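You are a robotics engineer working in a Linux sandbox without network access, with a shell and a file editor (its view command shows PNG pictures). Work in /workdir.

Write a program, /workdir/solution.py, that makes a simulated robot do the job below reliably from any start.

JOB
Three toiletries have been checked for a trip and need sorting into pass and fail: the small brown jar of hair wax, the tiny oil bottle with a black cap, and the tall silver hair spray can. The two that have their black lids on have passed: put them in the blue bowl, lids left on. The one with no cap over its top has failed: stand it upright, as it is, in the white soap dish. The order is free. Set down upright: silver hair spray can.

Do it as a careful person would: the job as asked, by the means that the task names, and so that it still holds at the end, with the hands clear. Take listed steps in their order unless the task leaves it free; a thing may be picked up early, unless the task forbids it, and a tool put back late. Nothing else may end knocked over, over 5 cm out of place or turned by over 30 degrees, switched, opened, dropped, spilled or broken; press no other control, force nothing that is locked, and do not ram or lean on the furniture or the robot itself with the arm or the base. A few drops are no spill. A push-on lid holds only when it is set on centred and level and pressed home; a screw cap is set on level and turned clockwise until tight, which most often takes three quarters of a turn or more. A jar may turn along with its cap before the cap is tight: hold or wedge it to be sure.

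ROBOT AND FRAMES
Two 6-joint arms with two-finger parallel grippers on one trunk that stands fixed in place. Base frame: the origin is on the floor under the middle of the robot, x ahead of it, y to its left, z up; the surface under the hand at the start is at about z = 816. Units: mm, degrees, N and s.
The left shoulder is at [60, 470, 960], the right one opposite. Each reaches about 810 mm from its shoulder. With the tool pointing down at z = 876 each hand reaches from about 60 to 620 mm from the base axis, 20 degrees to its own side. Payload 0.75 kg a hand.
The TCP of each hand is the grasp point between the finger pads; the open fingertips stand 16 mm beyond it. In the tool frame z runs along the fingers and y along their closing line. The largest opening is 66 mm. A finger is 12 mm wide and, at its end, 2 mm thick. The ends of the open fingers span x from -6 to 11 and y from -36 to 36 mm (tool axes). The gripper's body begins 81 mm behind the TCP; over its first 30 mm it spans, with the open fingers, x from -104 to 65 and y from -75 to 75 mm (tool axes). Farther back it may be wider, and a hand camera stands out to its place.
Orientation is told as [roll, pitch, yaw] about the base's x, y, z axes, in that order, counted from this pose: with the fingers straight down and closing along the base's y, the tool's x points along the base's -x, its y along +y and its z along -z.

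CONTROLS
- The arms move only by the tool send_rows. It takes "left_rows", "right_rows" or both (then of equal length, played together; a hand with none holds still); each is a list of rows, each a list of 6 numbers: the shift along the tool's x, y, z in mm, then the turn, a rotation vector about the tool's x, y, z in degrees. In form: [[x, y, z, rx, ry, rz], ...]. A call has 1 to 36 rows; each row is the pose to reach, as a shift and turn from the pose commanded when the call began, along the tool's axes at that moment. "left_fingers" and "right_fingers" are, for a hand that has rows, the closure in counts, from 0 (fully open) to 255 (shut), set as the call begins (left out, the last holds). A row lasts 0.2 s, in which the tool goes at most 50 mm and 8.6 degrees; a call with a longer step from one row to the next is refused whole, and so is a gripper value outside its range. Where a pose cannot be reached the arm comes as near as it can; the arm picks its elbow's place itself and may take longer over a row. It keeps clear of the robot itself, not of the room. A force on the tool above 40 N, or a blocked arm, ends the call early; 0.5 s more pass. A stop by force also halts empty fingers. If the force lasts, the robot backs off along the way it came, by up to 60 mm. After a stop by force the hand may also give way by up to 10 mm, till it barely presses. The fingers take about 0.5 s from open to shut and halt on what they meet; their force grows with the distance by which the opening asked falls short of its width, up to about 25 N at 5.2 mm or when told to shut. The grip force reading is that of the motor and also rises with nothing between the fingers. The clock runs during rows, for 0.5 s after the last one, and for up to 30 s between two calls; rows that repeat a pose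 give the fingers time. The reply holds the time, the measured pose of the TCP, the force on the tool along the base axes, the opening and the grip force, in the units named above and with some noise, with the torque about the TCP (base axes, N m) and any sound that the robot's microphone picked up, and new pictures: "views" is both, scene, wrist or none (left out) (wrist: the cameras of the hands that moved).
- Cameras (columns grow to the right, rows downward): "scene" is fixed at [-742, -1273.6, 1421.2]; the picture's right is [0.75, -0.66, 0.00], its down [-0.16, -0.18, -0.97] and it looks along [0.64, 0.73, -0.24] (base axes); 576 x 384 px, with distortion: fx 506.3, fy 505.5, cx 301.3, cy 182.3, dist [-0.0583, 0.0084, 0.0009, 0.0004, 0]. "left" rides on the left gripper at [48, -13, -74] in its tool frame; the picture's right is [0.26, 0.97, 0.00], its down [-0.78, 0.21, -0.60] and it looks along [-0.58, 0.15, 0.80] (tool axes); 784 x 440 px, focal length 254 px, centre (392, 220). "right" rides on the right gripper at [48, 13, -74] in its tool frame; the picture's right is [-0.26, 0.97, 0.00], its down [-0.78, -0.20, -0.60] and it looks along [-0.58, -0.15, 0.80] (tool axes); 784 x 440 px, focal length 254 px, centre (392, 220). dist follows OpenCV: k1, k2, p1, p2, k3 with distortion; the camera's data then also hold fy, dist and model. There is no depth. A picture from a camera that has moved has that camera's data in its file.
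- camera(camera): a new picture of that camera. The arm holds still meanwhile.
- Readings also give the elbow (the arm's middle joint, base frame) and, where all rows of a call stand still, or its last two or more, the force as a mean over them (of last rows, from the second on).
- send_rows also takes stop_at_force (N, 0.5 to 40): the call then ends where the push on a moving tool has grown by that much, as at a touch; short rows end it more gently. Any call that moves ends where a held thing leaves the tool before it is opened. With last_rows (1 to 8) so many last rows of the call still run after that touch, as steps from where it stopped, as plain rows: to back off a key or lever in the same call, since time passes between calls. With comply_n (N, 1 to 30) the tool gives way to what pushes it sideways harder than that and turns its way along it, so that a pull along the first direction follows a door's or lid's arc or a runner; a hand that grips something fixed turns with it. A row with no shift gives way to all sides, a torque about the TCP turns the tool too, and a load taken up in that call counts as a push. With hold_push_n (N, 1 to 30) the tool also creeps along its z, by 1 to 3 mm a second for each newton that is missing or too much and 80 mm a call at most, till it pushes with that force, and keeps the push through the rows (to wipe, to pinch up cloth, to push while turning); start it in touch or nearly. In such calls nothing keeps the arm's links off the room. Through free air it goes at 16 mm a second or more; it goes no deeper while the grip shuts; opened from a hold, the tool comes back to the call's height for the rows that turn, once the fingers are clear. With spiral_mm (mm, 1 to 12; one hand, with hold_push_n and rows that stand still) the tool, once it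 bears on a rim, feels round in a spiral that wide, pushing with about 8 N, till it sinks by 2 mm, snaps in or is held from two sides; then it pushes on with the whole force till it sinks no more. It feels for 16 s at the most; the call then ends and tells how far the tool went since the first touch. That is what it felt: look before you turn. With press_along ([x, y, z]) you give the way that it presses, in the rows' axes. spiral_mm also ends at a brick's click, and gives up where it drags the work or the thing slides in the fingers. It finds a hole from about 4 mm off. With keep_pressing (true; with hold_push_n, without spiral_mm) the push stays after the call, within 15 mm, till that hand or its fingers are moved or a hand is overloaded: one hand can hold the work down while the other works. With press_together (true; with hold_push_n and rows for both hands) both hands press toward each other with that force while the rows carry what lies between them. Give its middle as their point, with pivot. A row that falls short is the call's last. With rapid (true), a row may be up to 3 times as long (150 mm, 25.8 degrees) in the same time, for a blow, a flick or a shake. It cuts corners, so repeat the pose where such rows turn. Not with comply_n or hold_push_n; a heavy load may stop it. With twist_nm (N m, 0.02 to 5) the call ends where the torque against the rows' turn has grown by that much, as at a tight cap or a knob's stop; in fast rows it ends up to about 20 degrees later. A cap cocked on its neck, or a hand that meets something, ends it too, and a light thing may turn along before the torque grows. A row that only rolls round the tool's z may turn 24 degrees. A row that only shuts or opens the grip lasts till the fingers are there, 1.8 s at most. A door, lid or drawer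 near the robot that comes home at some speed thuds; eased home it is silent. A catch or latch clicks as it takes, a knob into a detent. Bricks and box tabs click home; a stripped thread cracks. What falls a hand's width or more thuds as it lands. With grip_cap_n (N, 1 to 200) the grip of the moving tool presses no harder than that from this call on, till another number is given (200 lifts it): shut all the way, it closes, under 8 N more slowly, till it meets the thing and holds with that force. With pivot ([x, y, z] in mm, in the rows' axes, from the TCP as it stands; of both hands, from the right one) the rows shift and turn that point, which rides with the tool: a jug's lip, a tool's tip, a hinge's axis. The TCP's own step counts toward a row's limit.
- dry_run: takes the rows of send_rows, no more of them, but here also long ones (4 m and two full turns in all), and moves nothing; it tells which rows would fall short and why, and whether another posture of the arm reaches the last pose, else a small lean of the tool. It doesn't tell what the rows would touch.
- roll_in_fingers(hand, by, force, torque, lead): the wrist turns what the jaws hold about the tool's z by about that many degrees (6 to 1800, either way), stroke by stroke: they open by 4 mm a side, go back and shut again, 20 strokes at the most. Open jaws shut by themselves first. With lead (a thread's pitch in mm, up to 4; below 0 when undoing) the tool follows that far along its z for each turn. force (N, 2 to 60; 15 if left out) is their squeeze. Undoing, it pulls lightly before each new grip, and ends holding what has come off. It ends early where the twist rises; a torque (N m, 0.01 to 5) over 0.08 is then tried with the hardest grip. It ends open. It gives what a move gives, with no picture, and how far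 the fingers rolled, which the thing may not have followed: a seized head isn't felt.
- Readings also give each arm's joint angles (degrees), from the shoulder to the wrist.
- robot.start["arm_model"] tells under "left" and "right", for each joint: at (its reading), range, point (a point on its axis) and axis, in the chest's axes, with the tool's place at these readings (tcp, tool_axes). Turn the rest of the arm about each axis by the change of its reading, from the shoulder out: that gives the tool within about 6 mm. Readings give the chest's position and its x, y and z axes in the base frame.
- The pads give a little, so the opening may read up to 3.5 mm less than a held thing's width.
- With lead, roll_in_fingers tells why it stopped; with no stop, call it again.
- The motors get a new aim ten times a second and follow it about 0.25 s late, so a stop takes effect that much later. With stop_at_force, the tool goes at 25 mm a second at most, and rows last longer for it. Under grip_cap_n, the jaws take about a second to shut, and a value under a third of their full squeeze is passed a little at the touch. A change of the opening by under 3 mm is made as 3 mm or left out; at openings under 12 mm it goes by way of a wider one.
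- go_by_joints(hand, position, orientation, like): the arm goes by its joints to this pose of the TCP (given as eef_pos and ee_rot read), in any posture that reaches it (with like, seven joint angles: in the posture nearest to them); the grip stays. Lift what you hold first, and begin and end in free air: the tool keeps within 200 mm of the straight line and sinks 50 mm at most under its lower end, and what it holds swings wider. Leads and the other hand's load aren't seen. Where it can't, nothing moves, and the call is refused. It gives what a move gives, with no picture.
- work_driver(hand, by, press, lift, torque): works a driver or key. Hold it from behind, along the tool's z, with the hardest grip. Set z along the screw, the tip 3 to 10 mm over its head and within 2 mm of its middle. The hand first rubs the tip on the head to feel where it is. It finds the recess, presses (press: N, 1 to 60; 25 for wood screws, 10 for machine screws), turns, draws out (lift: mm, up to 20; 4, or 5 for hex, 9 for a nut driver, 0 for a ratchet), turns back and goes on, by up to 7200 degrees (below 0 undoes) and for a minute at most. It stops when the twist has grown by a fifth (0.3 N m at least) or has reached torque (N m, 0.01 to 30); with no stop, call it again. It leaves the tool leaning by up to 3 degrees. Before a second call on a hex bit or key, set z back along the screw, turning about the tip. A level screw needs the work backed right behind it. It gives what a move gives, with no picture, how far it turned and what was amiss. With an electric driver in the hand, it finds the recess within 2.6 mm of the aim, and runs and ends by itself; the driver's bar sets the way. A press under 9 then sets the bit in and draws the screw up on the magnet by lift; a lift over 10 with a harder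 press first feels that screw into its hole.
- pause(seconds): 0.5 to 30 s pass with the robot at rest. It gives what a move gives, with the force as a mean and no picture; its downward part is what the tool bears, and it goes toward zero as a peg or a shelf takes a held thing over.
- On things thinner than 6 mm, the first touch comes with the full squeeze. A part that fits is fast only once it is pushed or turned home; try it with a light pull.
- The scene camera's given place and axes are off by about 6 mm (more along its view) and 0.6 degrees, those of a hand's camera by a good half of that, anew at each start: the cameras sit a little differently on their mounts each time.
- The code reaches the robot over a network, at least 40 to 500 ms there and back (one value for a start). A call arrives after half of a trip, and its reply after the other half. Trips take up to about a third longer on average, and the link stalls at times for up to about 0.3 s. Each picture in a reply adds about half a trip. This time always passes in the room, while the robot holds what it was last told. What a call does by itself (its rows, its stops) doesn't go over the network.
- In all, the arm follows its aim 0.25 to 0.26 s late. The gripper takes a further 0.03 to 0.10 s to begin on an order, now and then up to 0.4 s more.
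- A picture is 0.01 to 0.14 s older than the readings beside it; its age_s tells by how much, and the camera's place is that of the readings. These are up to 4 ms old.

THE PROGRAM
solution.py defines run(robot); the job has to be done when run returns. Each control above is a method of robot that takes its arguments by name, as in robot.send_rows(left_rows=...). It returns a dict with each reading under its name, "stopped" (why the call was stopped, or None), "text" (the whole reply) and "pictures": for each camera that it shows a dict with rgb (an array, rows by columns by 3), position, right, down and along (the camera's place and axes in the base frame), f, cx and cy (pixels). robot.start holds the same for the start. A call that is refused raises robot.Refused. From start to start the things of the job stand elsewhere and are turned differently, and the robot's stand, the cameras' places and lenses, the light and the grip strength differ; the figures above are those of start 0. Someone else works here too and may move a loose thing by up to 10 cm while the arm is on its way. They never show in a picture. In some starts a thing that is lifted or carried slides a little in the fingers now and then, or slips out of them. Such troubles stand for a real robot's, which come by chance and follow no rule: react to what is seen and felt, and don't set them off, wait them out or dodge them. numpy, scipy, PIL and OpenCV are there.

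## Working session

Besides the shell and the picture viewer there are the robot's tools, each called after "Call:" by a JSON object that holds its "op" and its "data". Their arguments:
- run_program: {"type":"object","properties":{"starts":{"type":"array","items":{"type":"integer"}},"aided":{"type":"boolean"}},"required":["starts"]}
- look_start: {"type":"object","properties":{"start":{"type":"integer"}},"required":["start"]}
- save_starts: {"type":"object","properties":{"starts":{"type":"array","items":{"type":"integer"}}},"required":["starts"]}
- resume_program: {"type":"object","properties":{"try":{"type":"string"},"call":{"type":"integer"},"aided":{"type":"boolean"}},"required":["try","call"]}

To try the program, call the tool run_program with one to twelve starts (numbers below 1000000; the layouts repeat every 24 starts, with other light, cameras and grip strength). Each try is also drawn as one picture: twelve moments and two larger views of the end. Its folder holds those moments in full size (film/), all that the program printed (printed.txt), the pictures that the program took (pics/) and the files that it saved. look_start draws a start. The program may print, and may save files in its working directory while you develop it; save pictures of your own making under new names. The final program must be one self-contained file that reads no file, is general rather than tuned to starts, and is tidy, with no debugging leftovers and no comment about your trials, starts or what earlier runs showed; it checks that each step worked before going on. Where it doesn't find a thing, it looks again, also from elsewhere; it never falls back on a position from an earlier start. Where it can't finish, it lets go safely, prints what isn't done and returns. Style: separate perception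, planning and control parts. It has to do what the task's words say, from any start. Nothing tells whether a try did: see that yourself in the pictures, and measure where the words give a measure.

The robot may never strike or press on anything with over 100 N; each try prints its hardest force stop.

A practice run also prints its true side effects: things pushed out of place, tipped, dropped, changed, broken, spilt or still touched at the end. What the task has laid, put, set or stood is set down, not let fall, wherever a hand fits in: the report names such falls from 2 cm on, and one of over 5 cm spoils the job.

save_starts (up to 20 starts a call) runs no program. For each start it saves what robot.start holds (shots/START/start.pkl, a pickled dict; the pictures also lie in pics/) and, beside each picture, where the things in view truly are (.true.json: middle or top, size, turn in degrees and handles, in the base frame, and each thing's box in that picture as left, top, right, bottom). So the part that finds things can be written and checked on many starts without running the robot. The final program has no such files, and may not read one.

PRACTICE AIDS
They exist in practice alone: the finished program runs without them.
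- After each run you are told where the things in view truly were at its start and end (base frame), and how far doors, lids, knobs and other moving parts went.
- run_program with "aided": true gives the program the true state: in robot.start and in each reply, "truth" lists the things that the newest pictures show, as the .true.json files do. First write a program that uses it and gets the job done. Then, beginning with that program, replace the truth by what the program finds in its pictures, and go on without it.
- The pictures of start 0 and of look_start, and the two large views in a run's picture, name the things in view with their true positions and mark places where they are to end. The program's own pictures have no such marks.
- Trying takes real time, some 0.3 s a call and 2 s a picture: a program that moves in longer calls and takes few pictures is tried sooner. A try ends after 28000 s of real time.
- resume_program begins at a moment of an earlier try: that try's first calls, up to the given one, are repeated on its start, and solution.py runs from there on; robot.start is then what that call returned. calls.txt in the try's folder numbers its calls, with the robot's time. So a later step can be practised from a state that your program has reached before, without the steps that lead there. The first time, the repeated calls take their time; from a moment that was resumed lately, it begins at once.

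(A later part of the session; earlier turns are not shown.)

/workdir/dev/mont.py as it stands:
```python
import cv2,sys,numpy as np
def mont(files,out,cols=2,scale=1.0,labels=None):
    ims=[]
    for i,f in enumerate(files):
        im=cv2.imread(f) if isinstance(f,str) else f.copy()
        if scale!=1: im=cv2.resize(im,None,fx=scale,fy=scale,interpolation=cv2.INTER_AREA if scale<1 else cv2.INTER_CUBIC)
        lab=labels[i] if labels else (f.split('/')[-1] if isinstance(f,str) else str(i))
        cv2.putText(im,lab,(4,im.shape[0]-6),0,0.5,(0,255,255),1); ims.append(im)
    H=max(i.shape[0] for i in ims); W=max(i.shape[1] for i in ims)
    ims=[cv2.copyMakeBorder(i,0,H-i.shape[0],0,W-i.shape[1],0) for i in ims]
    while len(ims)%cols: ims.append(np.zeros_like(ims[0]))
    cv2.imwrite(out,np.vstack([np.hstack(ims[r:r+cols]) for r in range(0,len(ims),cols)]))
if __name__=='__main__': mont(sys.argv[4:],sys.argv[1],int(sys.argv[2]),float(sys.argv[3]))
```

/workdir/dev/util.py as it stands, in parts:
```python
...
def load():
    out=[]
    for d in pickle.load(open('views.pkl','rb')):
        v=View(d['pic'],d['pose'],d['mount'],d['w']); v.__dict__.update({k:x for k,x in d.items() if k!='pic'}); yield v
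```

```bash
        """The tall can goes first if it stands nearer to the others than its dish does, else last."""
        poses = self.scene.poses
        small = [shape for shape in (JAR, BOTTLE) if shape not in self.done]
        if CAN not in self.done and (not small or min(apart(poses[CAN], poses[shape]) for shape in small)
                                     < min(apart(poses[DISH], poses[shape]) for shape in small)):
            return CAN
        return small[0]

    def pick(self, arm, shape, grasp):
        def tool():
            return grasp.tool(shape, self.scene.poses[shape])

        self.travel(arm, hover_over(tool()))
        for standoff in (None, 115, 65):
            aimed = tool()
            if standoff:
                arm.move(backed(aimed, standoff), pace=arm.CARRY)
            if not self.look(arm, shape):
                self.scene.trust[shape] *= 0.5
                raise Setback(f"the {shape.name} is not where it was")
            if apart(tool(), aimed) > 28:
                raise Setback(f"the {shape.name} has been moved")
        arm.settle(backed(tool(), 58), (3, 1.2, 6))
        arm.move(tool(), pace=arm.SLOW)
        if not arm.settle(tool(), (4, 4, 5)):
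            raise Setback(f"the fingers did not get round the {shape.name}")
        arm.grip(0)
        if abs(arm.opening - shape.width) > 7:
            raise Setback(f"the fingers did not close on the {shape.name}")
        arm.load, arm.in_hand = shape, np.linalg.inv(arm.pose) @ self.scene.poses[shape]
        arm.in_hand[1, 3] -= carry(arm.in_hand, shape.grip * UP)[1]
        self.scene.forget(shape)

    def placing(self, arm):
        shape = arm.load
        best = self.planner.placing(arm, shape, arm.in_hand, (arm.pose @ arm.in_hand)[:3, :3],
                                    self.planner.spots(arm, shape), GOALS[shape])
        if best is None:
            raise Setback(f"there is no way to set the {shape.name} into the {GOALS[shape].name}")
        return best[1]

    def put(self, arm):
        shape, goal = arm.load, GOALS[arm.load]
        over_rim = goal.height + 20
        tool = self.placing(arm)
        self.travel(arm, shifted(tool, (over_rim + 30) * UP - 45 * level(arm.heading_to(tool[:3, 3]))))
        if not self.look(arm, goal):
            self.scene.trust[goal] *= 0.5
            self.find(goal, arm)
        self.travel(arm, shifted(self.placing(arm), over_rim * UP))
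        self.look(arm, goal)
        arm.move(shifted(self.placing(arm), 22 * UP), pace=arm.SLOW)
        self.look(arm, goal)
        tool = self.placing(arm)
        arm.settle(shifted(tool, 10 * UP), (2, 2, 4))
        arm.touch_down(tool)
        self.release(arm)

    def release(self, arm):
        shape = arm.load
        self.scene.note(shape, arm.pose @ arm.in_hand, SURE)
        arm.load = None
        arm.grip(release_opening(shape))
        arm.move(backed(arm.pose, 95), pace=arm.SLOW)
        arm.grip(FULL_OPENING)

    def inspect(self, shape):
        goal = GOALS[shape]
        point = shape.middle(self.scene.poses[shape])
        arm = self.nearest(point)
        self.travel(arm, self.planner.vantage(arm, point, SAFE_Z + 30))
        return self.look(arm, shape, goal) and self.scene.in_goal(shape)

    def transfer(self, shape):
        arm = self.nearest(self.scene.poses[GOALS[shape]][:3, 3])
        grasps = self.planner.grasps(arm, shape)
        if not grasps:
            raise Setback(f"there is no way to take the {shape.name}")
        self.pick(arm, shape, grasps[0][1])
        self.put(arm)
        if self.inspect(shape):
            self.done.add(shape)

    def recover(self):
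        for arm in self.arms:
            if arm.load and arm.opening < 0.5 * arm.load.width:
                self.scene.note(arm.load, arm.pose @ arm.in_hand, 0.0)
                arm.load = None
            if arm.load is None:
                arm.grip(FULL_OPENING)
                if arm.pose[2, 3] < SAFE_Z - 20:
                    arm.move(hover_over(arm.pose), pace=arm.CARRY)

    def do(self):
        self.survey()
        for _ in range(6):
            if len(self.done) == len(GOALS):
                break
            try:
                for shape in SHAPES:
                    self.find(shape)
                self.transfer(self.next_thing())
            except Setback as setback:
                print(f"Setback: {setback}.")
                self.recover()
                if any(arm.load for arm in self.arms):
                    return
        for arm in self.arms:
            self.park(arm)


def run(robot):
    job = Job(robot)
    job.do()
    print("Not done:", [shape.name for shape in GOALS if shape not in job.done])
EOF
cat > dev/logwrap.py <<'EOF'


# ---- development logger (not part of the final program)
import pickle as _pk, time as _tm, traceback as _tb, sys as _sys, os as _os
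_LOG=[]; _NOTES=[]; _TRUTH={}; _CLOCK=[0.0]
def _note(*a): _NOTES.append('[%d %.0fs] '%(len(_LOG)-1,_CLOCK[0])+' '.join(str(x) for x in a))
def _slim(rep):
    rep=dict(rep)
    tr=rep.get('truth') or []
    for t in tr:
        if isinstance(t,dict) and 'centre' in t: _TRUTH[t['name']]=t
    rep['pictures']={k:{**p,'rgb':cv2.imencode('.png',np.ascontiguousarray(p['rgb']))[1]} for k,p in rep.get('pictures',{}).items() if k!='scene'}
    return rep
class _Rob:
    def __init__(s,r): s.r=r; s.start=r.start; s.Refused=r.Refused; _LOG.append(('start',{},_slim(r.start)))
    def send_rows(s,**k):
        rep=s.r.send_rows(**k); _CLOCK[0]=rep['clock']; _LOG.append((_sys._getframe(2).f_code.co_name+'<'+_sys._getframe(3).f_code.co_name,k,_slim(rep)))
        if rep['stopped'] or 'out of reach' in rep['text']: _note('STOP',rep['stopped'],rep['text'][:300])
        return rep
np.set_printoptions(precision=1,suppress=True,linewidth=200)
_TN={JAR:'hair wax tin',BOTTLE:'oil dropper bottle',CAN:'hair spray can',BOWL:'small plastic bowl',DISH:'soap dish'}
_SN={JAR:'jar',BOTTLE:'bot',CAN:'can',BOWL:'bowl',DISH:'dish'}
def _dots(im,view,shape,pose,col):
    pts,_=shape.outline(carry(np.linalg.inv(pose),view.eye),4)
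    for u in view.pixels(view.in_camera(carry(pose,pts))):
        if np.abs(u).max()<5000: cv2.circle(im,tuple(int(x) for x in np.round(u)),1,col,-1)
_JOB=[None]; _upd=Scene.update
def _update(self,view,shapes,wanted=(),fallen=False):
    t=_tm.process_time(); seen=_upd(self,view,shapes,wanted,fallen); im=view.rgb[...,::-1].copy(); txt=[]
    for sh,P in self.poses.items():
        _dots(im,view,sh,P,(0,255,0) if sh in seen else (0,0,255))
        if sh in seen or sh in wanted or not self.sure(sh):
            e=''
            if _TN[sh] in _TRUTH: e=' e%s'%np.round(sh.middle(P)[:2]-np.array(_TRUTH[_TN[sh]]['centre'][:2])).astype(int)
            txt.append('%s%s %s t%.0f %.2f%s'%(_SN[sh],'' if sh in seen else '?',np.round(P[:3,3]).astype(int),tilt_of(P),self.trust[sh],e))
    for arm in _JOB[0].arms:
        if arm.load:
            P=arm.pose@arm.in_hand; _dots(im,view,arm.load,P,(255,255,0)); txt.append('held %s tilt %.1f'%(carry(arm.in_hand,arm.load.grip*UP),tilt_of(P)))
    _os.makedirs('dbg',exist_ok=True); cv2.imwrite('dbg/%03d_%d.jpg'%(len(_LOG)-1,len(_NOTES)),im)
    _note('  look',[_SN[w] for w in wanted],'; '.join(txt),'cpu %.1f'%(_tm.process_time()-t)); return seen
Scene.update=_update
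_mv=Arm.move
def _move(self,*w,**k):
    try: _mv(self,*w,**k)
    finally: _note('    mv',self.hand[0],_sys._getframe(1).f_code.co_name,np.round(w[-1][:3,3]).astype(int),'miss',self.miss(w[-1]),'dz %.1f'%(w[-1][2,3]-self.pose[2,3]),'w',self.opening)
Arm.move=_move
def _wrap(name):
    f=getattr(Job,name)
    def g(self,*a,**k):
        _JOB[0]=self
        if name!='find' or not self.scene.sure(a[0]): _note(name.upper(),*[_SN[x] if isinstance(x,Shape) else x.hand if isinstance(x,Arm) else x for x in a if not isinstance(x,np.ndarray) and not callable(x)])
        try: r=f(self,*a,**k)
        except Setback as e: _note('SETBACK',e); raise
        if name=='survey': _note([(x.calibration.offsets,x.calibration.shift) for x in self.arms])
        if name=='inspect': _note('->',r)
        return r
    setattr(Job,name,g)
for _n in ('survey','find','pick','put','release','inspect','recover','set_aside','put_back'):
    if hasattr(Job,_n): _wrap(_n)
_run=run
def run(robot):
    try: _run(_Rob(robot))
    except BaseException as e:
        _note(_tb.format_exc()); print('CRASH',repr(e)[:200])
    finally:
        _pk.dump(_LOG,open('log.pkl','wb')); open('notes.txt','w').write('\n'.join(_NOTES)+'\n')
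EOF
python3 dev/build.py logwrap.py && python3 -c "import solution"
```

```text
(no output)
```

Call:
{"op": "run_program", "data": {"starts": [0], "aided": true}}

```text
start 0: the program ran to its end; ended at 162 s after 77 calls; force stops 0; side effects: none; picture: runs/005_start0/film.png
truly, at the start (base frame, mm): hair wax tin middle [283.0, -90.0, 850.0], turned -90.0 degrees; small plastic bowl middle [355.0, -263.0, 852.0], turned 40.0 degrees; oil dropper bottle middle [243.0, -10.0, 856.0], turned -90.0 degrees; hair spray can middle [443.0, 9.0, 910.0], turned 107.0 degrees; soap dish top [439.0, 181.0, 826.0], turned -169.0 degrees; wax tin lid middle [283.0, -90.0, 880.0], turned -90.0 degrees; spray button middle [443.0, 9.0, 1013.0], slid to -0.0 (shut 0.0, open 3.0); lid middle [243.0, -10.0, 890.0], turned -90.0 degrees; pumice stone middle [393.0, -80.0, 833.0], turned -90.0 degrees; soap dish middle [439.0, 181.0, 828.0], turned -169.0 degrees
truly, at the end (base frame, mm): hair wax tin middle [367.0, -254.0, 857.0], turned -143.0 degrees; small plastic bowl middle [356.0, -263.0, 852.0], turned 40.0 degrees; oil dropper bottle middle [243.0, -10.0, 856.0], turned -90.0 degrees; hair spray can middle [430.0, 182.0, 919.0], turned 110.0 degrees; soap dish top [439.0, 181.0, 826.0], turned -169.0 degrees; spray button middle [430.0, 182.0, 1022.0], slid to -0.0 (shut 0.0, open 3.0); wax tin lid middle [367.0, -254.0, 887.0], turned -143.0 degrees; sponge middle [580.0, 420.0, 832.0]; soap dish middle [439.0, 181.0, 828.0], turned -169.0 degrees; toothbrush middle [530.0, -600.0, 824.0], turned -95.0 degrees; nail brush middle [580.0, 530.0, 833.0], turned -5.0 degrees
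truly, parts that move: spray button slides from 0 (shut) to 3 (open) mm: -0 at the start, -0 to -0 on the way, -0 at the end; drain stopper slides from 0 (shut) to 11 (open) mm: -0 at the start, -0 to -0 on the way, -0 at the end; soap pump slides from 0 (shut) to 15 (open) mm: -0 at the start, -0 to -0 on the way, -0 at the end; right cupboard door turns from 0 (shut) to 95 (open) degrees: 0 at the start, 0 to 0 on the way, 0 at the end
Setback: there is no way to take the hair wax jar.
Setback: there is no way to take the hair wax jar.
Setback: there is no way to take the hair wax jar.
Setback: there is no way to take the hair wax jar.
Not done: ['hair wax jar', 'oil bottle']
```

```bash
cd /workdir && cat runs/005_start0/notes.txt | cut -c1-220
```

```text
[0 0s] SURVEY
[1 1s]     mv l survey [ 273   98 1117] miss [-0.1 -0.6  2.6] dz -2.6 w 65.9
[2 2s]     mv r survey [ 265 -118 1117] miss [-0.1  0.2  1.2] dz -1.2 w 65.9
[3 5s]     mv l survey [ 320  270 1165] miss [ 1.8  0.7 -2. ] dz 1.4 w 65.9
[5 8s]     mv l survey [ 270  270 1180] miss [ 0.1 -2.3  2.2] dz -2.2 w 65.9
[6 9s]   look [] can [450  16 818] t0 0.86 e[7 7]; dish [447 187 814] t0 0.61 e[8 6] cpu 2.0
[6 9s]   look [] dish [446 186 816] t0 0.61 e[7 5]; jar? [289 -83 818] t0 0.49 e[6 7]; bot? [300 -85 817] t0 0.34 e[ 57 -75] cpu 0.8
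[7 20s]     mv r survey [ 320 -160 1165] miss [-1.4 -1.8 -1.9] dz 2.2 w 65.9
[9 23s]     mv r survey [ 270 -160 1180] miss [0.3 1.5 2.2] dz -2.2 w 65.9
[10 23s]   look [] can [450  15 817] t0 0.86 e[7 6]; jar? [289 -83 818] t0 0.49 e[6 7]; bot? [300 -85 817] t0 0.34 e[ 57 -75]; bowl [ 362 -256  818] t0 0.85 e[7 7] cpu 0.5
[10 23s]   look [] jar [290 -83 814] t0 0.69 e[7 7]; bot [250  -4 818] t0 0.73 e[7 6]; bowl [ 363 -255  817] t0 0.88 e[8 8] cpu 0.6
[10 23s] [(array([-1.1,  0.4, -0.4,  4.3, -1.4,  2.7]), array([ 0. ,  0. , -2.5])), (array([ 0.4,  0.3, -0.3, -2.4, -1. , -0.1]), array([ 0.2, 12.4, -3.2]))]
[10 23s] PICK left can Grasp(heading=np.float64(-49.386821074298), lean=18)
[11 35s]     mv r park [ 295 -420 1135] miss [1.3 0.5 1. ] dz -1.0 w 65.9
[12 39s]     mv l travel [ 428   41 1074] miss [-0.5  3.1 -0. ] dz 0.2 w 65.9
[13 40s]   look ['can'] can [449  12 820] t0 0.86 e[5 3]; bowl [ 363 -252  822] t0 0.88 e[ 8 11] cpu 0.3
[14 42s]     mv l pick [ 427   37 1073] miss [0.6 1.  0.2] dz -0.3 w 65.9
[15 43s]   look ['can'] can [449  12 820] t0 0.86 e[5 3]; bowl [ 363 -251  823] t0 0.88 e[ 8 12] cpu 0.2
[16 45s]     mv l pick [ 437   25 1025] miss [-0.9 -1.  -1.5] dz 1.7 w 65.9
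[17 46s]   look ['can'] can [449  12 819] t0 0.86 e[6 3] cpu 0.2
[18 49s]     mv l pick [450  10 963] miss [-1.2  0.2 -2.2] dz 2.5 w 65.9
[19 51s] PUT left
[20 55s]     mv l travel [ 412  211 1041] miss [-1.6 -0.3 -7.4] dz 7.6 w 45.5
[21 56s]   look ['dish'] dish [446 182 811] t0 0.61 e[7 1]; held [ 6.2 -0.  15.4] tilt 1.1 cpu 0.1
[22 59s]     mv l travel [ 447  181 1025] miss [ 0.2 -1.6  2.8] dz -2.7 w 45.5
[23 60s]   look ['dish'] dish [445 184 817] t0 0.61 e[6 3]; held [ 7.9  0.  20.5] tilt 0.6 cpu 0.1
[24 61s]     mv l put [ 446  183 1014] miss [-1.9  0.8 -1.5] dz 2.0 w 45.5
[25 62s]   look ['dish'] dish [444 184 818] t0 0.61 e[5 3]; held [10.3  0.1 27.9] tilt 0.5 cpu 0.1
[26 64s]     mv l touch_down [ 446  183 1007] miss [-0.3  0.6 -0.6] dz 0.7 w 45.5
[27 65s]     mv l touch_down [ 446  183 1003] miss [-0.7  1.2 -1.9] dz 2.0 w 45.5
[28 66s]     mv l touch_down [446 183 997] miss [-1.9 -0.7 -1.8] dz 2.3 w 45.5
[29 67s]     mv l touch_down [446 183 991] miss [-2.  -0.1 -1. ] dz 1.5 w 45.5
[30 68s]     mv l touch_down [446 183 985] miss [-2.3  0.2 -2.1] dz 2.7 w 45.5
[31 69s]     mv l touch_down [446 183 978] miss [-1.7  0.3 -2.2] dz 2.6 w 45.5
[32 70s]     mv l touch_down [446 183 972] miss [-2.1  0.1 -1.9] dz 2.4 w 45.5
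[33 71s]     mv l touch_down [446 183 965] miss [2.9 0.6 3. ] dz -3.7 w 45.5
[33 71s] RELEASE left
[35 76s]     mv l release [ 423  201 1054] miss [-1.6 -1.2 -6.2] dz 6.4 w 64.4
[36 77s] INSPECT can
[37 80s]     mv l travel [ 434  203 1097] miss [-1.1  0.5  4.1] dz -4.0 w 64.4
[38 80s]   look ['can', 'dish'] dish [445 184 818] t0 0.77 e[6 3]; jar [289 -86 819] t0 0.84 e[6 4]; can [438 182 811] t1 0.55 e[6 2] cpu 0.2
[38 80s] -> True
[38 80s] PICK right jar Grasp(heading=np.float64(74.18042395857564), lean=6)
[39 84s]     mv l park [ 295  420 1135] miss [ 2.5 -2.6 -2.1] dz 2.1 w 64.4
[40 90s]     mv r travel [ 284 -104 1067] miss [ 0.5 -2.9 -1.8] dz 1.8 w 65.9
[41 91s]   look ['jar'] dish [451 196 809] t0 0.77 e[12 15]; jar [292 -82 816] t0 0.84 e[9 8]; bot [252  -2 817] t0 0.79 e[9 8]; can [441 194 826] t1 0.83 e[11 11] cpu 0.3
[42 93s]     mv r pick [289 -92 969] miss [-0.9 -1.6  1.6] dz -1.5 w 65.9
[43 94s]   look ['jar'] dish [444 186 817] t0 0.77 e[5 5]; jar [290 -81 816] t0 0.85 e[7 9]; bot [250   1 815] t0 0.79 e[ 7 11]; can [436 190 817] t0 0.83 e[7 8] cpu 0.3
[44 96s]     mv r pick [289 -86 919] miss [-2.4  0.8 -2.4] dz 2.6 w 65.9
[45 97s]   look ['jar'] dish [440 176 823] t0 0.77 e[ 1 -5]; jar [290 -81 817] t0 0.87 e[7 9]; bot [250  -3 819] t0 0.79 e[7 7]; can [438 192 824] t0 0.83 e[ 9 10] cpu 0.3
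[46 100s]     mv r pick [291 -79 855] miss [-2.2 -1.1 -2.5] dz 2.7 w 65.9
[47 102s] PUT right
[48 106s]     mv r travel [ 339 -269  991] miss [-0.6 -1.5 -6.1] dz 6.1 w 51.4
[49 107s]   look ['bowl'] bot [249  -5 819] t0 0.88 e[6 5]; bowl [ 360 -255  816] t0 0.88 e[5 8]; held [ 0.1  0.3 -2.5] tilt 0.8 cpu 0.2
[50 110s]     mv r travel [ 372 -247  955] miss [-3.4 -0.8 -0.2] dz 0.5 w 51.4
[51 110s]   look ['bowl'] bowl [ 360 -255  816] t0 0.88 e[5 8]; held [-3.1  1.5 -0.1] tilt 4.3 cpu 0.2
[52 114s]     mv r put [ 369 -248  888] miss [ 0.1 -1.5  0.7] dz -0.8 w 51.4
[53 115s]   look ['bowl'] bowl [ 361 -254  815] t0 0.88 e[6 9]; held [-5.6  1.4 -0.9] tilt 7.7 cpu 0.2
[54 117s]     mv r settle [ 368 -249  874] miss [-1.   0.9 -2.5] dz 2.7 w 51.4
[55 118s]     mv r touch_down [ 368 -249  868] miss [1.3 0.3 2.8] dz -3.0 w 51.4
[55 118s] RELEASE right
[57 124s]     mv r release [ 355 -259  964] miss [-0.6 -0.8 -1.7] dz 1.7 w 65.9
[58 125s] INSPECT jar
[59 128s]     mv r travel [ 360 -272 1097] miss [-0.7  0.9  1.3] dz -1.3 w 65.9
[60 129s]   look ['jar', 'bowl'] bot [248  -3 817] t0 0.92 e[5 7]; bowl [ 360 -255  818] t0 0.88 e[4 8]; jar? [ 374 -246  835] t1 0.28 e[6 8] cpu 0.5
[60 129s] -> False
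[60 129s] FIND jar
[61 131s]     mv r travel [ 356 -275 1117] miss [ 0.7  0.6 -1.8] dz 1.8 w 65.9
[62 132s]   look ['jar'] bot [248  -3 817] t0 0.92 e[5 7]; bowl [ 360 -255  818] t0 0.88 e[4 8]; jar? [ 374 -246  835] t1 0.14 e[6 8] cpu 2.0
[63 136s]     mv r travel [ 362 -258 1117] miss [-1.1  1.9  0.3] dz -0.2 w 65.9
[64 137s]   look ['jar'] bot [248  -4 817] t0 0.93 e[5 6]; bowl [ 362 -254  814] t0 0.88 e[6 9]; jar? [ 374 -246  835] t1 0.07 e[6 8] cpu 1.9
[65 141s]     mv r travel [ 352 -378 1117] miss [ 1.1 -1.4 -0.7] dz 0.6 w 65.9
[66 142s]   look ['jar'] bowl [ 359 -255  818] t0 0.90 e[3 8]; jar? [ 372 -243  818] t0 0.42 e[ 5 11] cpu 1.5
[67 146s]     mv r travel [ 242 -264 1117] miss [-2.4  1.8  1.7] dz -1.6 w 65.9
[68 147s]   look ['jar'] bowl [ 360 -254  818] t0 0.90 e[4 9]; can [440 199 822] t0 0.80 e[10 17]; jar [ 380 -241  813] t3 0.69 e[13 12] cpu 0.4
[68 147s] RECOVER
[70 150s] RECOVER
[72 153s] RECOVER
[74 156s] RECOVER
[77 162s]     mv r park [ 295 -420 1135] miss [-1.1 -0.2  0.6] dz -0.6 w 65.9
```

```bash
cd /workdir && cat > dev/show.py <<'EOF'
import sys,glob
from mont import mont
run=glob.glob('/workdir/runs/'+sys.argv[1]+'*')[0] if '_' not in sys.argv[1] else '/workdir/runs/'+sys.argv[1]
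sc=1.0; ids=sys.argv[2:]
if ids and ids[0].startswith('s'): sc=float(ids[0][1:]); ids=ids[1:]
fs=[f for i in ids for f in sorted(glob.glob(run+'/dbg/%03d_*.jpg'%int(i)))] if ids else sorted(glob.glob(run+'/dbg/*.jpg'))
mont(fs,'/workdir/view/a.png',min(len(fs),int(2.05/sc)),sc)
EOF
python3 dev/show.py 005 21 25 38 49 53 60
```

```text
(no output)
```

View /workdir/view/a.png

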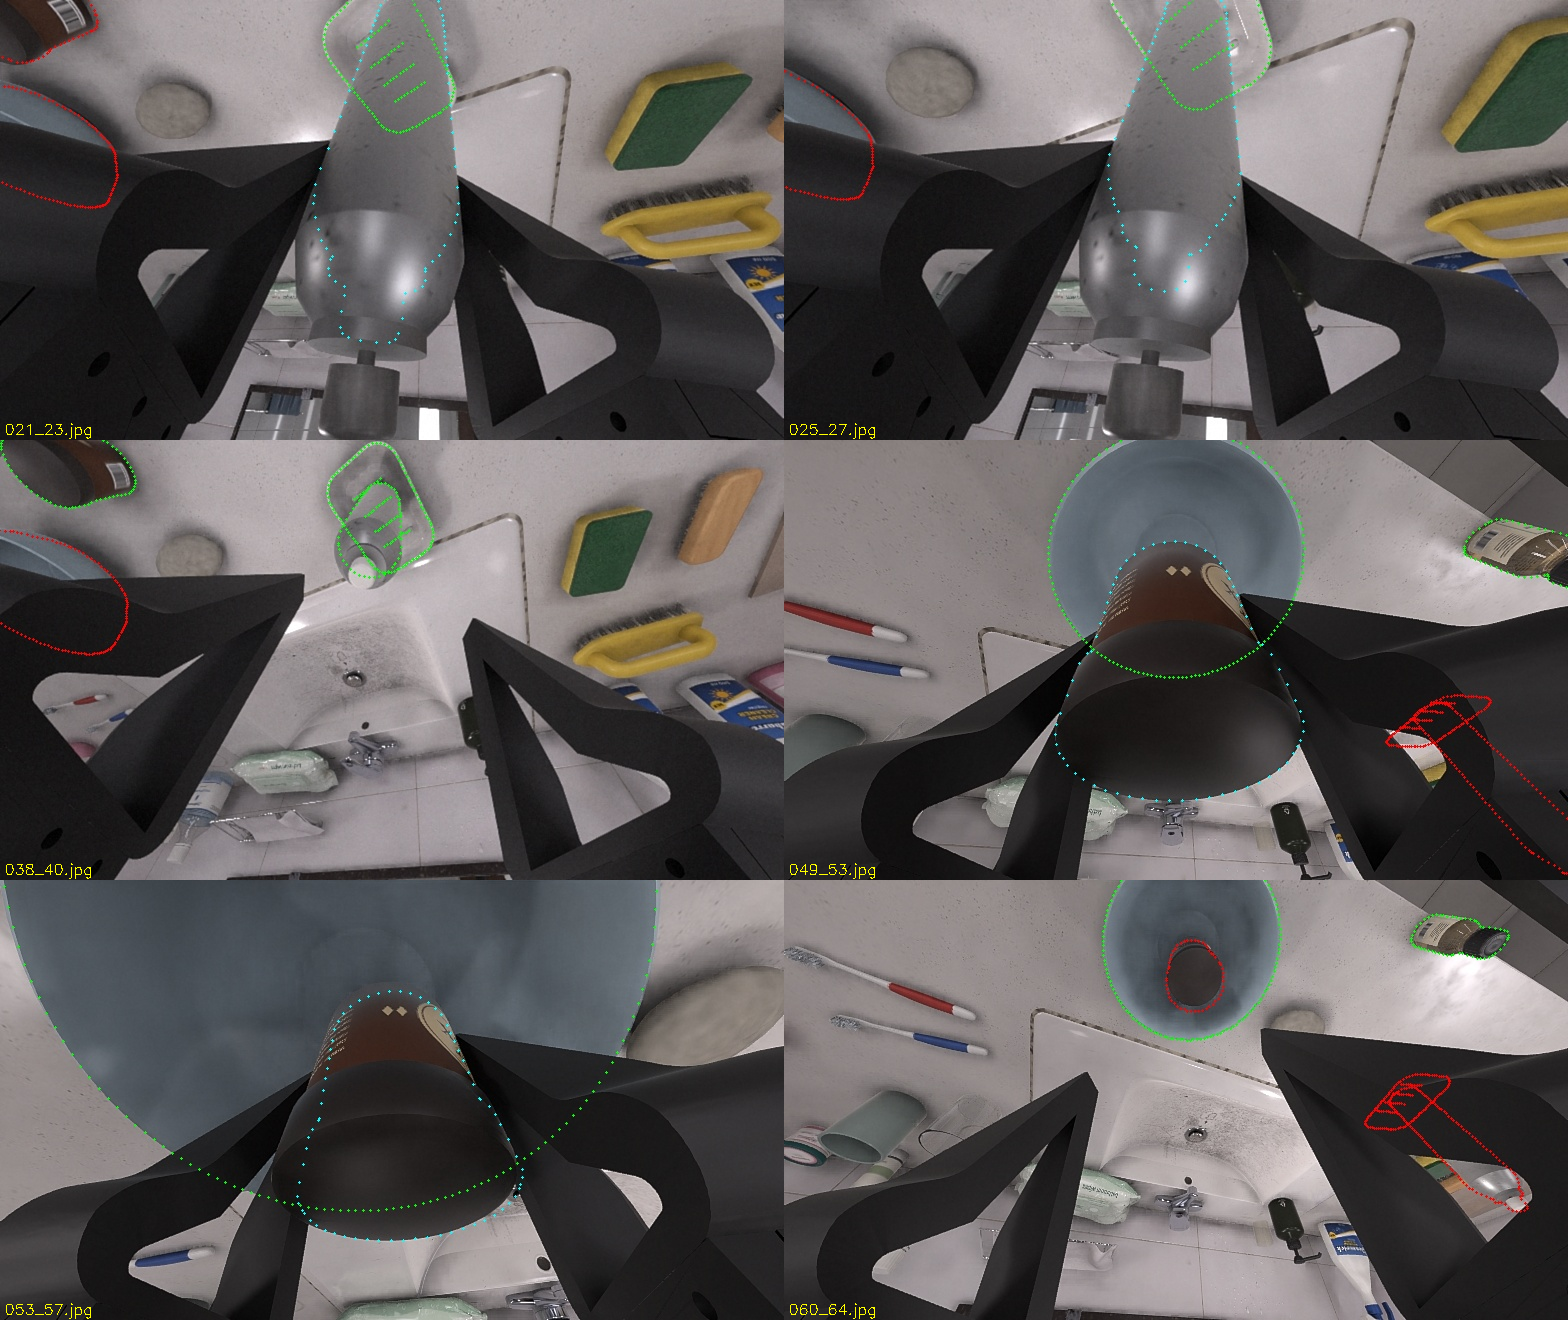

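```bash
cd /workdir/dev && cat > lg.py <<'EOF'
from util import *
import glob,sys
def getlog(name):
    run=glob.glob('/workdir/runs/'+name+'*')[0] if '_' not in name else '/workdir/runs/'+name
    L=pickle.load(open(run+'/log.pkl','rb'))
    for l in L:
        for p in l[2]['pictures'].values(): p['rgb']=cv2.imdecode(p['rgb'],1)
    return L
EOF
python3 - <<'EOF'
from lg import *
L=getlog('005')
for i in (17,21,23,25,38,49,51,53,60):
    for t in L[i][2]['truth']:
        if t['name'] in('hair spray can','spray button') and i<40 or t['name'] in('hair wax tin','wax tin lid') and i>40: print(i,{k:v for k,v in t.items() if k not in('box','handles')})
for i in range(24,36): print(i,L[i][2]['left_eef_pos'],L[i][2]['left_ee_rot'],L[i][2]['left_force'],L[i][2]['left_gripper_width'],'truth' in L[i][2] and len(L[i][2]['truth']))
print(L[33][2]['text'])
EOF
```

```text
17 {'name': 'hair spray can', 'centre': [443.0, 9.0, 910.0], 'size': [46.0, 46.0, 188.0], 'yaw': 107.0, 'tilt': 0, 'foot_top_z': [816.0, 1004.0]}
17 {'name': 'spray button', 'centre': [443.0, 9.0, 1013.0], 'moves': 'slides', 'axis': [0.0, 0.0, -1.0], 'now': -0.0, 'shut_open': [0.0, 3.0]}
21 {'name': 'hair spray can', 'centre': [405.0, 210.0, 984.0], 'size': [46.0, 46.0, 188.0], 'yaw': 120.0, 'tilt': 1, 'foot_top_z': [890.0, 1079.0]}
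21 {'name': 'spray button', 'centre': [408.0, 209.0, 1087.0], 'moves': 'slides', 'axis': [-0.02, 0.01, -1.0], 'now': -0.0, 'shut_open': [0.0, 3.0]}
23 {'name': 'hair spray can', 'centre': [441.0, 180.0, 977.0], 'size': [46.0, 46.0, 188.0], 'yaw': 120.0, 'tilt': 0, 'foot_top_z': [883.0, 1072.0]}
23 {'name': 'spray button', 'centre': [440.0, 181.0, 1080.0], 'moves': 'slides', 'axis': [0.0, -0.01, -1.0], 'now': -0.0, 'shut_open': [0.0, 3.0]}
25 {'name': 'hair spray can', 'centre': [438.0, 182.0, 962.0], 'size': [46.0, 46.0, 188.0], 'yaw': 120.0, 'tilt': 1, 'foot_top_z': [868.0, 1057.0]}
25 {'name': 'spray button', 'centre': [439.0, 182.0, 1065.0], 'moves': 'slides', 'axis': [-0.01, 0.0, -1.0], 'now': -0.0, 'shut_open': [0.0, 3.0]}
38 {'name': 'hair spray can', 'centre': [430.0, 182.0, 919.0], 'size': [46.0, 46.0, 188.0], 'yaw': 110.0, 'tilt': 0, 'foot_top_z': [825.0, 1013.0]}
38 {'name': 'spray button', 'centre': [430.0, 182.0, 1022.0], 'moves': 'slides', 'axis': [0.0, 0.0, -1.0], 'now': -0.0, 'shut_open': [0.0, 3.0]}
49 {'name': 'hair wax tin', 'centre': [332.0, -277.0, 984.0], 'size': [52.0, 52.0, 68.0], 'yaw': -128.0, 'tilt': 1, 'foot_top_z': [950.0, 1019.0]}
49 {'name': 'wax tin lid', 'centre': [332.0, -277.0, 1014.0], 'size': [56.0, 56.0, 16.0], 'yaw': -128.0, 'tilt': 1, 'foot_top_z': [1006.0, 1023.0]}
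51 {'name': 'hair wax tin', 'centre': [363.0, -256.0, 954.0], 'size': [52.0, 52.0, 68.0], 'yaw': -129.0, 'tilt': 1, 'foot_top_z': [919.0, 988.0]}
51 {'name': 'wax tin lid', 'centre': [363.0, -256.0, 984.0], 'size': [56.0, 56.0, 16.0], 'yaw': -129.0, 'tilt': 1, 'foot_top_z': [975.0, 992.0]}
53 {'name': 'hair wax tin', 'centre': [363.0, -256.0, 888.0], 'size': [52.0, 52.0, 68.0], 'yaw': -158.0, 'tilt': 5, 'foot_top_z': [851.0, 925.0]}
53 {'name': 'wax tin lid', 'centre': [365.0, -257.0, 918.0], 'size': [56.0, 56.0, 16.0], 'yaw': -158.0, 'tilt': 5, 'foot_top_z': [907.0, 929.0]}
60 {'name': 'hair wax tin', 'centre': [367.0, -254.0, 857.0], 'size': [52.0, 52.0, 68.0], 'yaw': -143.0, 'tilt': 0, 'foot_top_z': [823.0, 891.0]}
60 {'name': 'wax tin lid', 'centre': [367.0, -254.0, 887.0], 'size': [56.0, 56.0, 16.0], 'yaw': -143.0, 'tilt': 0, 'foot_top_z': [879.0, 895.0]}
24 [439.2, 185.8, 1009.8] [-5.4, -15.2, -31.0] [1.5, -1.1, 5.2] 45.5 15
25 [439.6, 185.7, 1009.1] [-5.4, -15.2, -31.0] [1.4, 0.0, 5.1] 45.5 16
26 [440.2, 185.2, 1004.5] [-5.4, -14.7, -31.0] [-9.3, 6.8, -3.0] 45.5 16
27 [439.9, 184.8, 998.7] [-6.0, -14.5, -30.9] [0.3, -0.4, 4.6] 45.5 16
28 [440.0, 187.1, 992.3] [-5.7, -14.4, -30.5] [3.3, -2.4, 4.5] 45.5 16
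29 [439.5, 186.9, 986.8] [-5.8, -14.6, -30.8] [0.6, -0.2, 4.0] 45.5 16
30 [439.4, 186.8, 980.1] [-5.7, -14.4, -30.7] [2.0, 0.8, 4.5] 45.5 16
31 [439.8, 186.5, 973.5] [-5.8, -14.5, -30.7] [0.9, -1.3, 4.2] 45.5 16
32 [439.6, 187.0, 967.1] [-5.8, -14.3, -30.4] [0.1, -1.5, 3.9] 45.5 16
33 [442.2, 185.0, 966.6] [-5.7, -15.8, -30.0] [7.6, -5.5, 16.4] 45.5 16
34 [440.5, 186.2, 961.5] [-5.6, -15.1, -30.0] [0.2, -0.1, 5.1] 64.4 16
35 [418.5, 202.8, 1045.9] [-5.4, -14.3, -30.7] [2.3, -2.8, -7.8] 64.4 14
clock: 71.0
left_eef_pos: [442.2, 185.0, 966.6]
left_ee_rot: [-5.7, -15.8, -30.0]
left_force: [7.6, -5.5, 16.4]
left_moment: [0.21, 0.33, -0.04]
left_gripper_width: 45.5
left_grip_force: 25.5
left_joint angles: [34.9, 14.2, 0.0, 90.9, 5.1, 58.8, 2.1]
left_elbow: [167.9, 394.8, 1236.1]
right_eef_pos: [290.4, -427.7, 1135.7]
right_ee_rot: [2.9, 2.2, -0.1]
right_force: [4.0, 0.5, 1.3]
right_moment: [-0.11, 0.12, -0.05]
right_gripper_width: 65.9
right_grip_force: 0.1
right_joint angles: [7.7, -20.7, 0.0, 96.6, 3.4, 106.0, 8.7]
right_elbow: [9.9, -477.0, 1262.1]
left joints allow a turn about the tool's z of: [170.0, -170.0]
chest position: [-0.2, 0.1, 960.1]
chest axes: [[1.0, 0.0, 0.0003], [0.0, 1.0, 0.0001], [-0.0003, -0.0001, 1.0]]
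```

```bash
cd /workdir/dev && cat > tr.py <<'EOF'
from lg import *
L=getlog(sys.argv[1]); key={'can':('hair spray can','spray button'),'jar':('hair wax tin','wax tin lid'),'bot':('oil dropper bottle','lid'),'dish':('soap dish',),'bowl':('small plastic bowl',)}[sys.argv[2]]; h=sys.argv[3]
for i in range(int(sys.argv[4]),min(len(L),int(sys.argv[5])+1)):
    r=L[i][2]; T=[t for n in key for t in r.get('truth',[]) if t['name']==n and 'centre' in t]
    print(i,L[i][0],r['clock'],r[h+'_eef_pos'],r[h+'_ee_rot'],'F',r[h+'_force'],'w',r[h+'_gripper_width'],'|',*[(t['centre'],t.get('tilt'),t.get('foot_top_z',[None])[0]) for t in T])
EOF
python3 tr.py 005 can left 17 37; python3 tr.py 005 jar right 45 58
```

```text
17 shoot<look 45.5 [434.5, 30.6, 1019.5] [-4.3, -15.4, -45.2] F [1.9, -0.9, 5.7] w 65.9 | ([443.0, 9.0, 910.0], 0, 816.0) ([443.0, 9.0, 1013.0], None, None)
18 move<_move 48.8 [447.0, 15.5, 957.0] [-4.7, -15.3, -44.5] F [0.3, -0.2, 5.3] w 65.9 | ([443.0, 9.0, 910.0], 0, 816.0) ([443.0, 9.0, 1013.0], None, None)
19 grip<pick 50.7 [447.7, 14.8, 956.9] [-4.9, -15.5, -44.4] F [8.8, -10.3, 10.7] w 45.5 | ([443.0, 8.0, 910.0], 0, 816.0) ([444.0, 8.0, 1013.0], None, None)
20 move<_move 55.2 [407.1, 212.1, 1030.7] [-5.3, -14.5, -31.0] F [14.7, -10.9, 2.1] w 45.5 | ([405.0, 209.0, 984.0], 1, 890.0) ([408.0, 208.0, 1087.0], None, None)
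21 shoot<look 56.0 [407.0, 212.2, 1030.7] [-5.4, -14.5, -31.0] F [14.2, -9.7, 1.6] w 45.5 | ([405.0, 210.0, 984.0], 1, 890.0) ([408.0, 209.0, 1087.0], None, None)
22 move<_move 58.8 [442.0, 185.0, 1024.4] [-5.5, -16.1, -31.0] F [1.1, -0.8, 4.1] w 45.5 | ([441.0, 180.0, 978.0], 1, 884.0) ([441.0, 181.0, 1081.0], None, None)
23 shoot<look 59.6 [442.0, 185.0, 1024.0] [-5.5, -16.0, -31.0] F [0.8, 0.9, 4.1] w 45.5 | ([441.0, 180.0, 977.0], 0, 883.0) ([440.0, 181.0, 1080.0], None, None)
24 move<_move 61.3 [439.2, 185.8, 1009.8] [-5.4, -15.2, -31.0] F [1.5, -1.1, 5.2] w 45.5 | ([437.0, 182.0, 963.0], 1, 869.0) ([439.0, 182.0, 1066.0], None, None)
25 shoot<look 62.2 [439.6, 185.7, 1009.1] [-5.4, -15.2, -31.0] F [1.4, 0.0, 5.1] w 45.5 | ([438.0, 182.0, 962.0], 1, 868.0) ([439.0, 182.0, 1065.0], None, None)
26 move<_move 63.6 [440.2, 185.2, 1004.5] [-5.4, -14.7, -31.0] F [-9.3, 6.8, -3.0] w 45.5 | ([438.0, 181.0, 958.0], 1, 863.0) ([440.0, 181.0, 1061.0], None, None)
27 move<_move 64.7 [439.9, 184.8, 998.7] [-6.0, -14.5, -30.9] F [0.3, -0.4, 4.6] w 45.5 | ([437.0, 181.0, 952.0], 2, 857.0) ([440.0, 181.0, 1055.0], None, None)
28 move<_move 65.8 [440.0, 187.1, 992.3] [-5.7, -14.4, -30.5] F [3.3, -2.4, 4.5] w 45.5 | ([437.0, 183.0, 946.0], 2, 851.0) ([440.0, 183.0, 1049.0], None, None)
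29 move<_move 66.8 [439.5, 186.9, 986.8] [-5.8, -14.6, -30.8] F [0.6, -0.2, 4.0] w 45.5 | ([437.0, 183.0, 940.0], 1, 845.0) ([439.0, 183.0, 1043.0], None, None)
30 move<_move 67.9 [439.4, 186.8, 980.1] [-5.7, -14.4, -30.7] F [2.0, 0.8, 4.5] w 45.5 | ([437.0, 183.0, 933.0], 1, 838.0) ([439.0, 182.0, 1036.0], None, None)
31 move<_move 68.9 [439.8, 186.5, 973.5] [-5.8, -14.5, -30.7] F [0.9, -1.3, 4.2] w 45.5 | ([437.0, 182.0, 927.0], 1, 832.0) ([439.0, 182.0, 1030.0], None, None)
32 move<_move 70.0 [439.6, 187.0, 967.1] [-5.8, -14.3, -30.4] F [0.1, -1.5, 3.9] w 45.5 | ([436.0, 183.0, 920.0], 2, 825.0) ([439.0, 182.0, 1023.0], None, None)
33 move<_move 71.0 [442.2, 185.0, 966.6] [-5.7, -15.8, -30.0] F [7.6, -5.5, 16.4] w 45.5 | ([438.0, 181.0, 920.0], 3, 825.0) ([443.0, 178.0, 1023.0], None, None)
34 grip<release 72.5 [440.5, 186.2, 961.5] [-5.6, -15.1, -30.0] F [0.2, -0.1, 5.1] w 64.4 | ([425.0, 181.0, 920.0], 5, 823.0) ([417.0, 179.0, 1022.0], None, None)
35 move<_move 76.1 [418.5, 202.8, 1045.9] [-5.4, -14.3, -30.7] F [2.3, -2.8, -7.8] w 64.4 | ([430.0, 182.0, 919.0], 0, 825.0) ([430.0, 182.0, 1022.0], None, None)
36 grip<release 77.4 [418.6, 202.8, 1046.5] [-5.4, -14.3, -30.7] F [2.3, -2.3, -6.6] w 64.4 | ([430.0, 182.0, 919.0], 0, 825.0) ([430.0, 182.0, 1022.0], None, None)
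37 move<_move 79.6 [427.7, 204.3, 1099.6] [-4.0, -2.5, -33.8] F [-17.2, 10.2, -11.4] w 64.4 | ([430.0, 182.0, 919.0], 0, 825.0) ([430.0, 182.0, 1022.0], None, None)
45 shoot<look 97.1 [283.4, -102.8, 916.1] [2.4, -4.6, 72.8] F [1.8, 2.0, 6.0] w 65.9 | ([283.0, -90.0, 850.0], 0, 816.0) ([283.0, -90.0, 880.0], 0, 872.0)
46 move<_move 100.2 [284.0, -96.3, 852.6] [2.4, -4.6, 72.5] F [2.2, 1.2, 5.6] w 65.9 | ([283.0, -90.0, 850.0], 0, 816.0) ([283.0, -90.0, 880.0], 0, 872.0)
47 grip<pick 101.7 [283.8, -96.2, 852.1] [2.3, -4.7, 72.5] F [5.1, 6.7, 12.4] w 51.4 | ([281.0, -89.0, 850.0], 0, 816.0) ([281.0, -89.0, 880.0], 0, 872.0)
48 move<_move 106.4 [331.1, -279.1, 985.7] [2.7, -3.5, 34.8] F [11.9, 9.3, -0.3] w 51.4 | ([332.0, -276.0, 984.0], 1, 950.0) ([332.0, -276.0, 1014.0], 1, 1006.0)
49 shoot<look 107.2 [331.0, -279.3, 985.6] [2.7, -3.5, 34.8] F [10.5, 9.0, -1.5] w 51.4 | ([332.0, -277.0, 984.0], 1, 950.0) ([332.0, -277.0, 1014.0], 1, 1006.0)
50 move<_move 109.5 [362.2, -259.6, 954.9] [2.9, -4.0, 34.2] F [-11.3, -8.5, -2.9] w 51.4 | ([363.0, -256.0, 953.0], 1, 919.0) ([363.0, -257.0, 984.0], 1, 975.0)
51 shoot<look 110.4 [362.5, -259.4, 955.0] [2.9, -4.1, 34.2] F [-10.2, -7.3, -2.8] w 51.4 | ([363.0, -256.0, 954.0], 1, 919.0) ([363.0, -256.0, 984.0], 1, 975.0)
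52 move<_move 113.7 [362.4, -259.1, 890.1] [4.1, 0.3, 4.5] F [1.7, 1.4, 5.5] w 51.4 | ([363.0, -256.0, 888.0], 5, 851.0) ([365.0, -257.0, 918.0], 5, 907.0)
53 shoot<look 114.6 [362.3, -259.2, 889.9] [4.1, 0.3, 4.5] F [0.3, 1.6, 5.3] w 51.4 | ([363.0, -256.0, 888.0], 5, 851.0) ([365.0, -257.0, 918.0], 5, 907.0)
54 move<_move 116.9 [361.7, -263.3, 871.8] [3.5, -7.2, 17.8] F [13.0, 8.0, -4.7] w 51.4 | ([362.0, -259.0, 871.0], 4, 835.0) ([360.0, -260.0, 901.0], 4, 891.0)
55 move<_move 118.0 [363.0, -262.6, 870.7] [3.5, -8.1, 18.5] F [2.9, 0.4, 5.4] w 51.4 | ([363.0, -258.0, 870.0], 5, 833.0) ([361.0, -260.0, 900.0], 5, 889.0)
56 grip<release 120.3 [363.1, -263.0, 870.5] [3.4, -8.1, 18.5] F [1.6, 0.1, 0.7] w 65.9 | ([367.0, -254.0, 857.0], 0, 823.0) ([367.0, -254.0, 887.0], 0, 879.0)
57 move<_move 123.9 [348.1, -269.8, 962.2] [3.5, -7.7, 19.2] F [-0.5, 0.2, -10.6] w 65.9 | ([367.0, -254.0, 857.0], 0, 823.0) ([367.0, -254.0, 887.0], 0, 879.0)
58 grip<release 125.2 [348.0, -269.9, 962.7] [3.5, -7.8, 19.2] F [0.9, 0.8, -8.5] w 65.9 | ([367.0, -254.0, 857.0], 0, 823.0) ([367.0, -254.0, 887.0], 0, 879.0)
```

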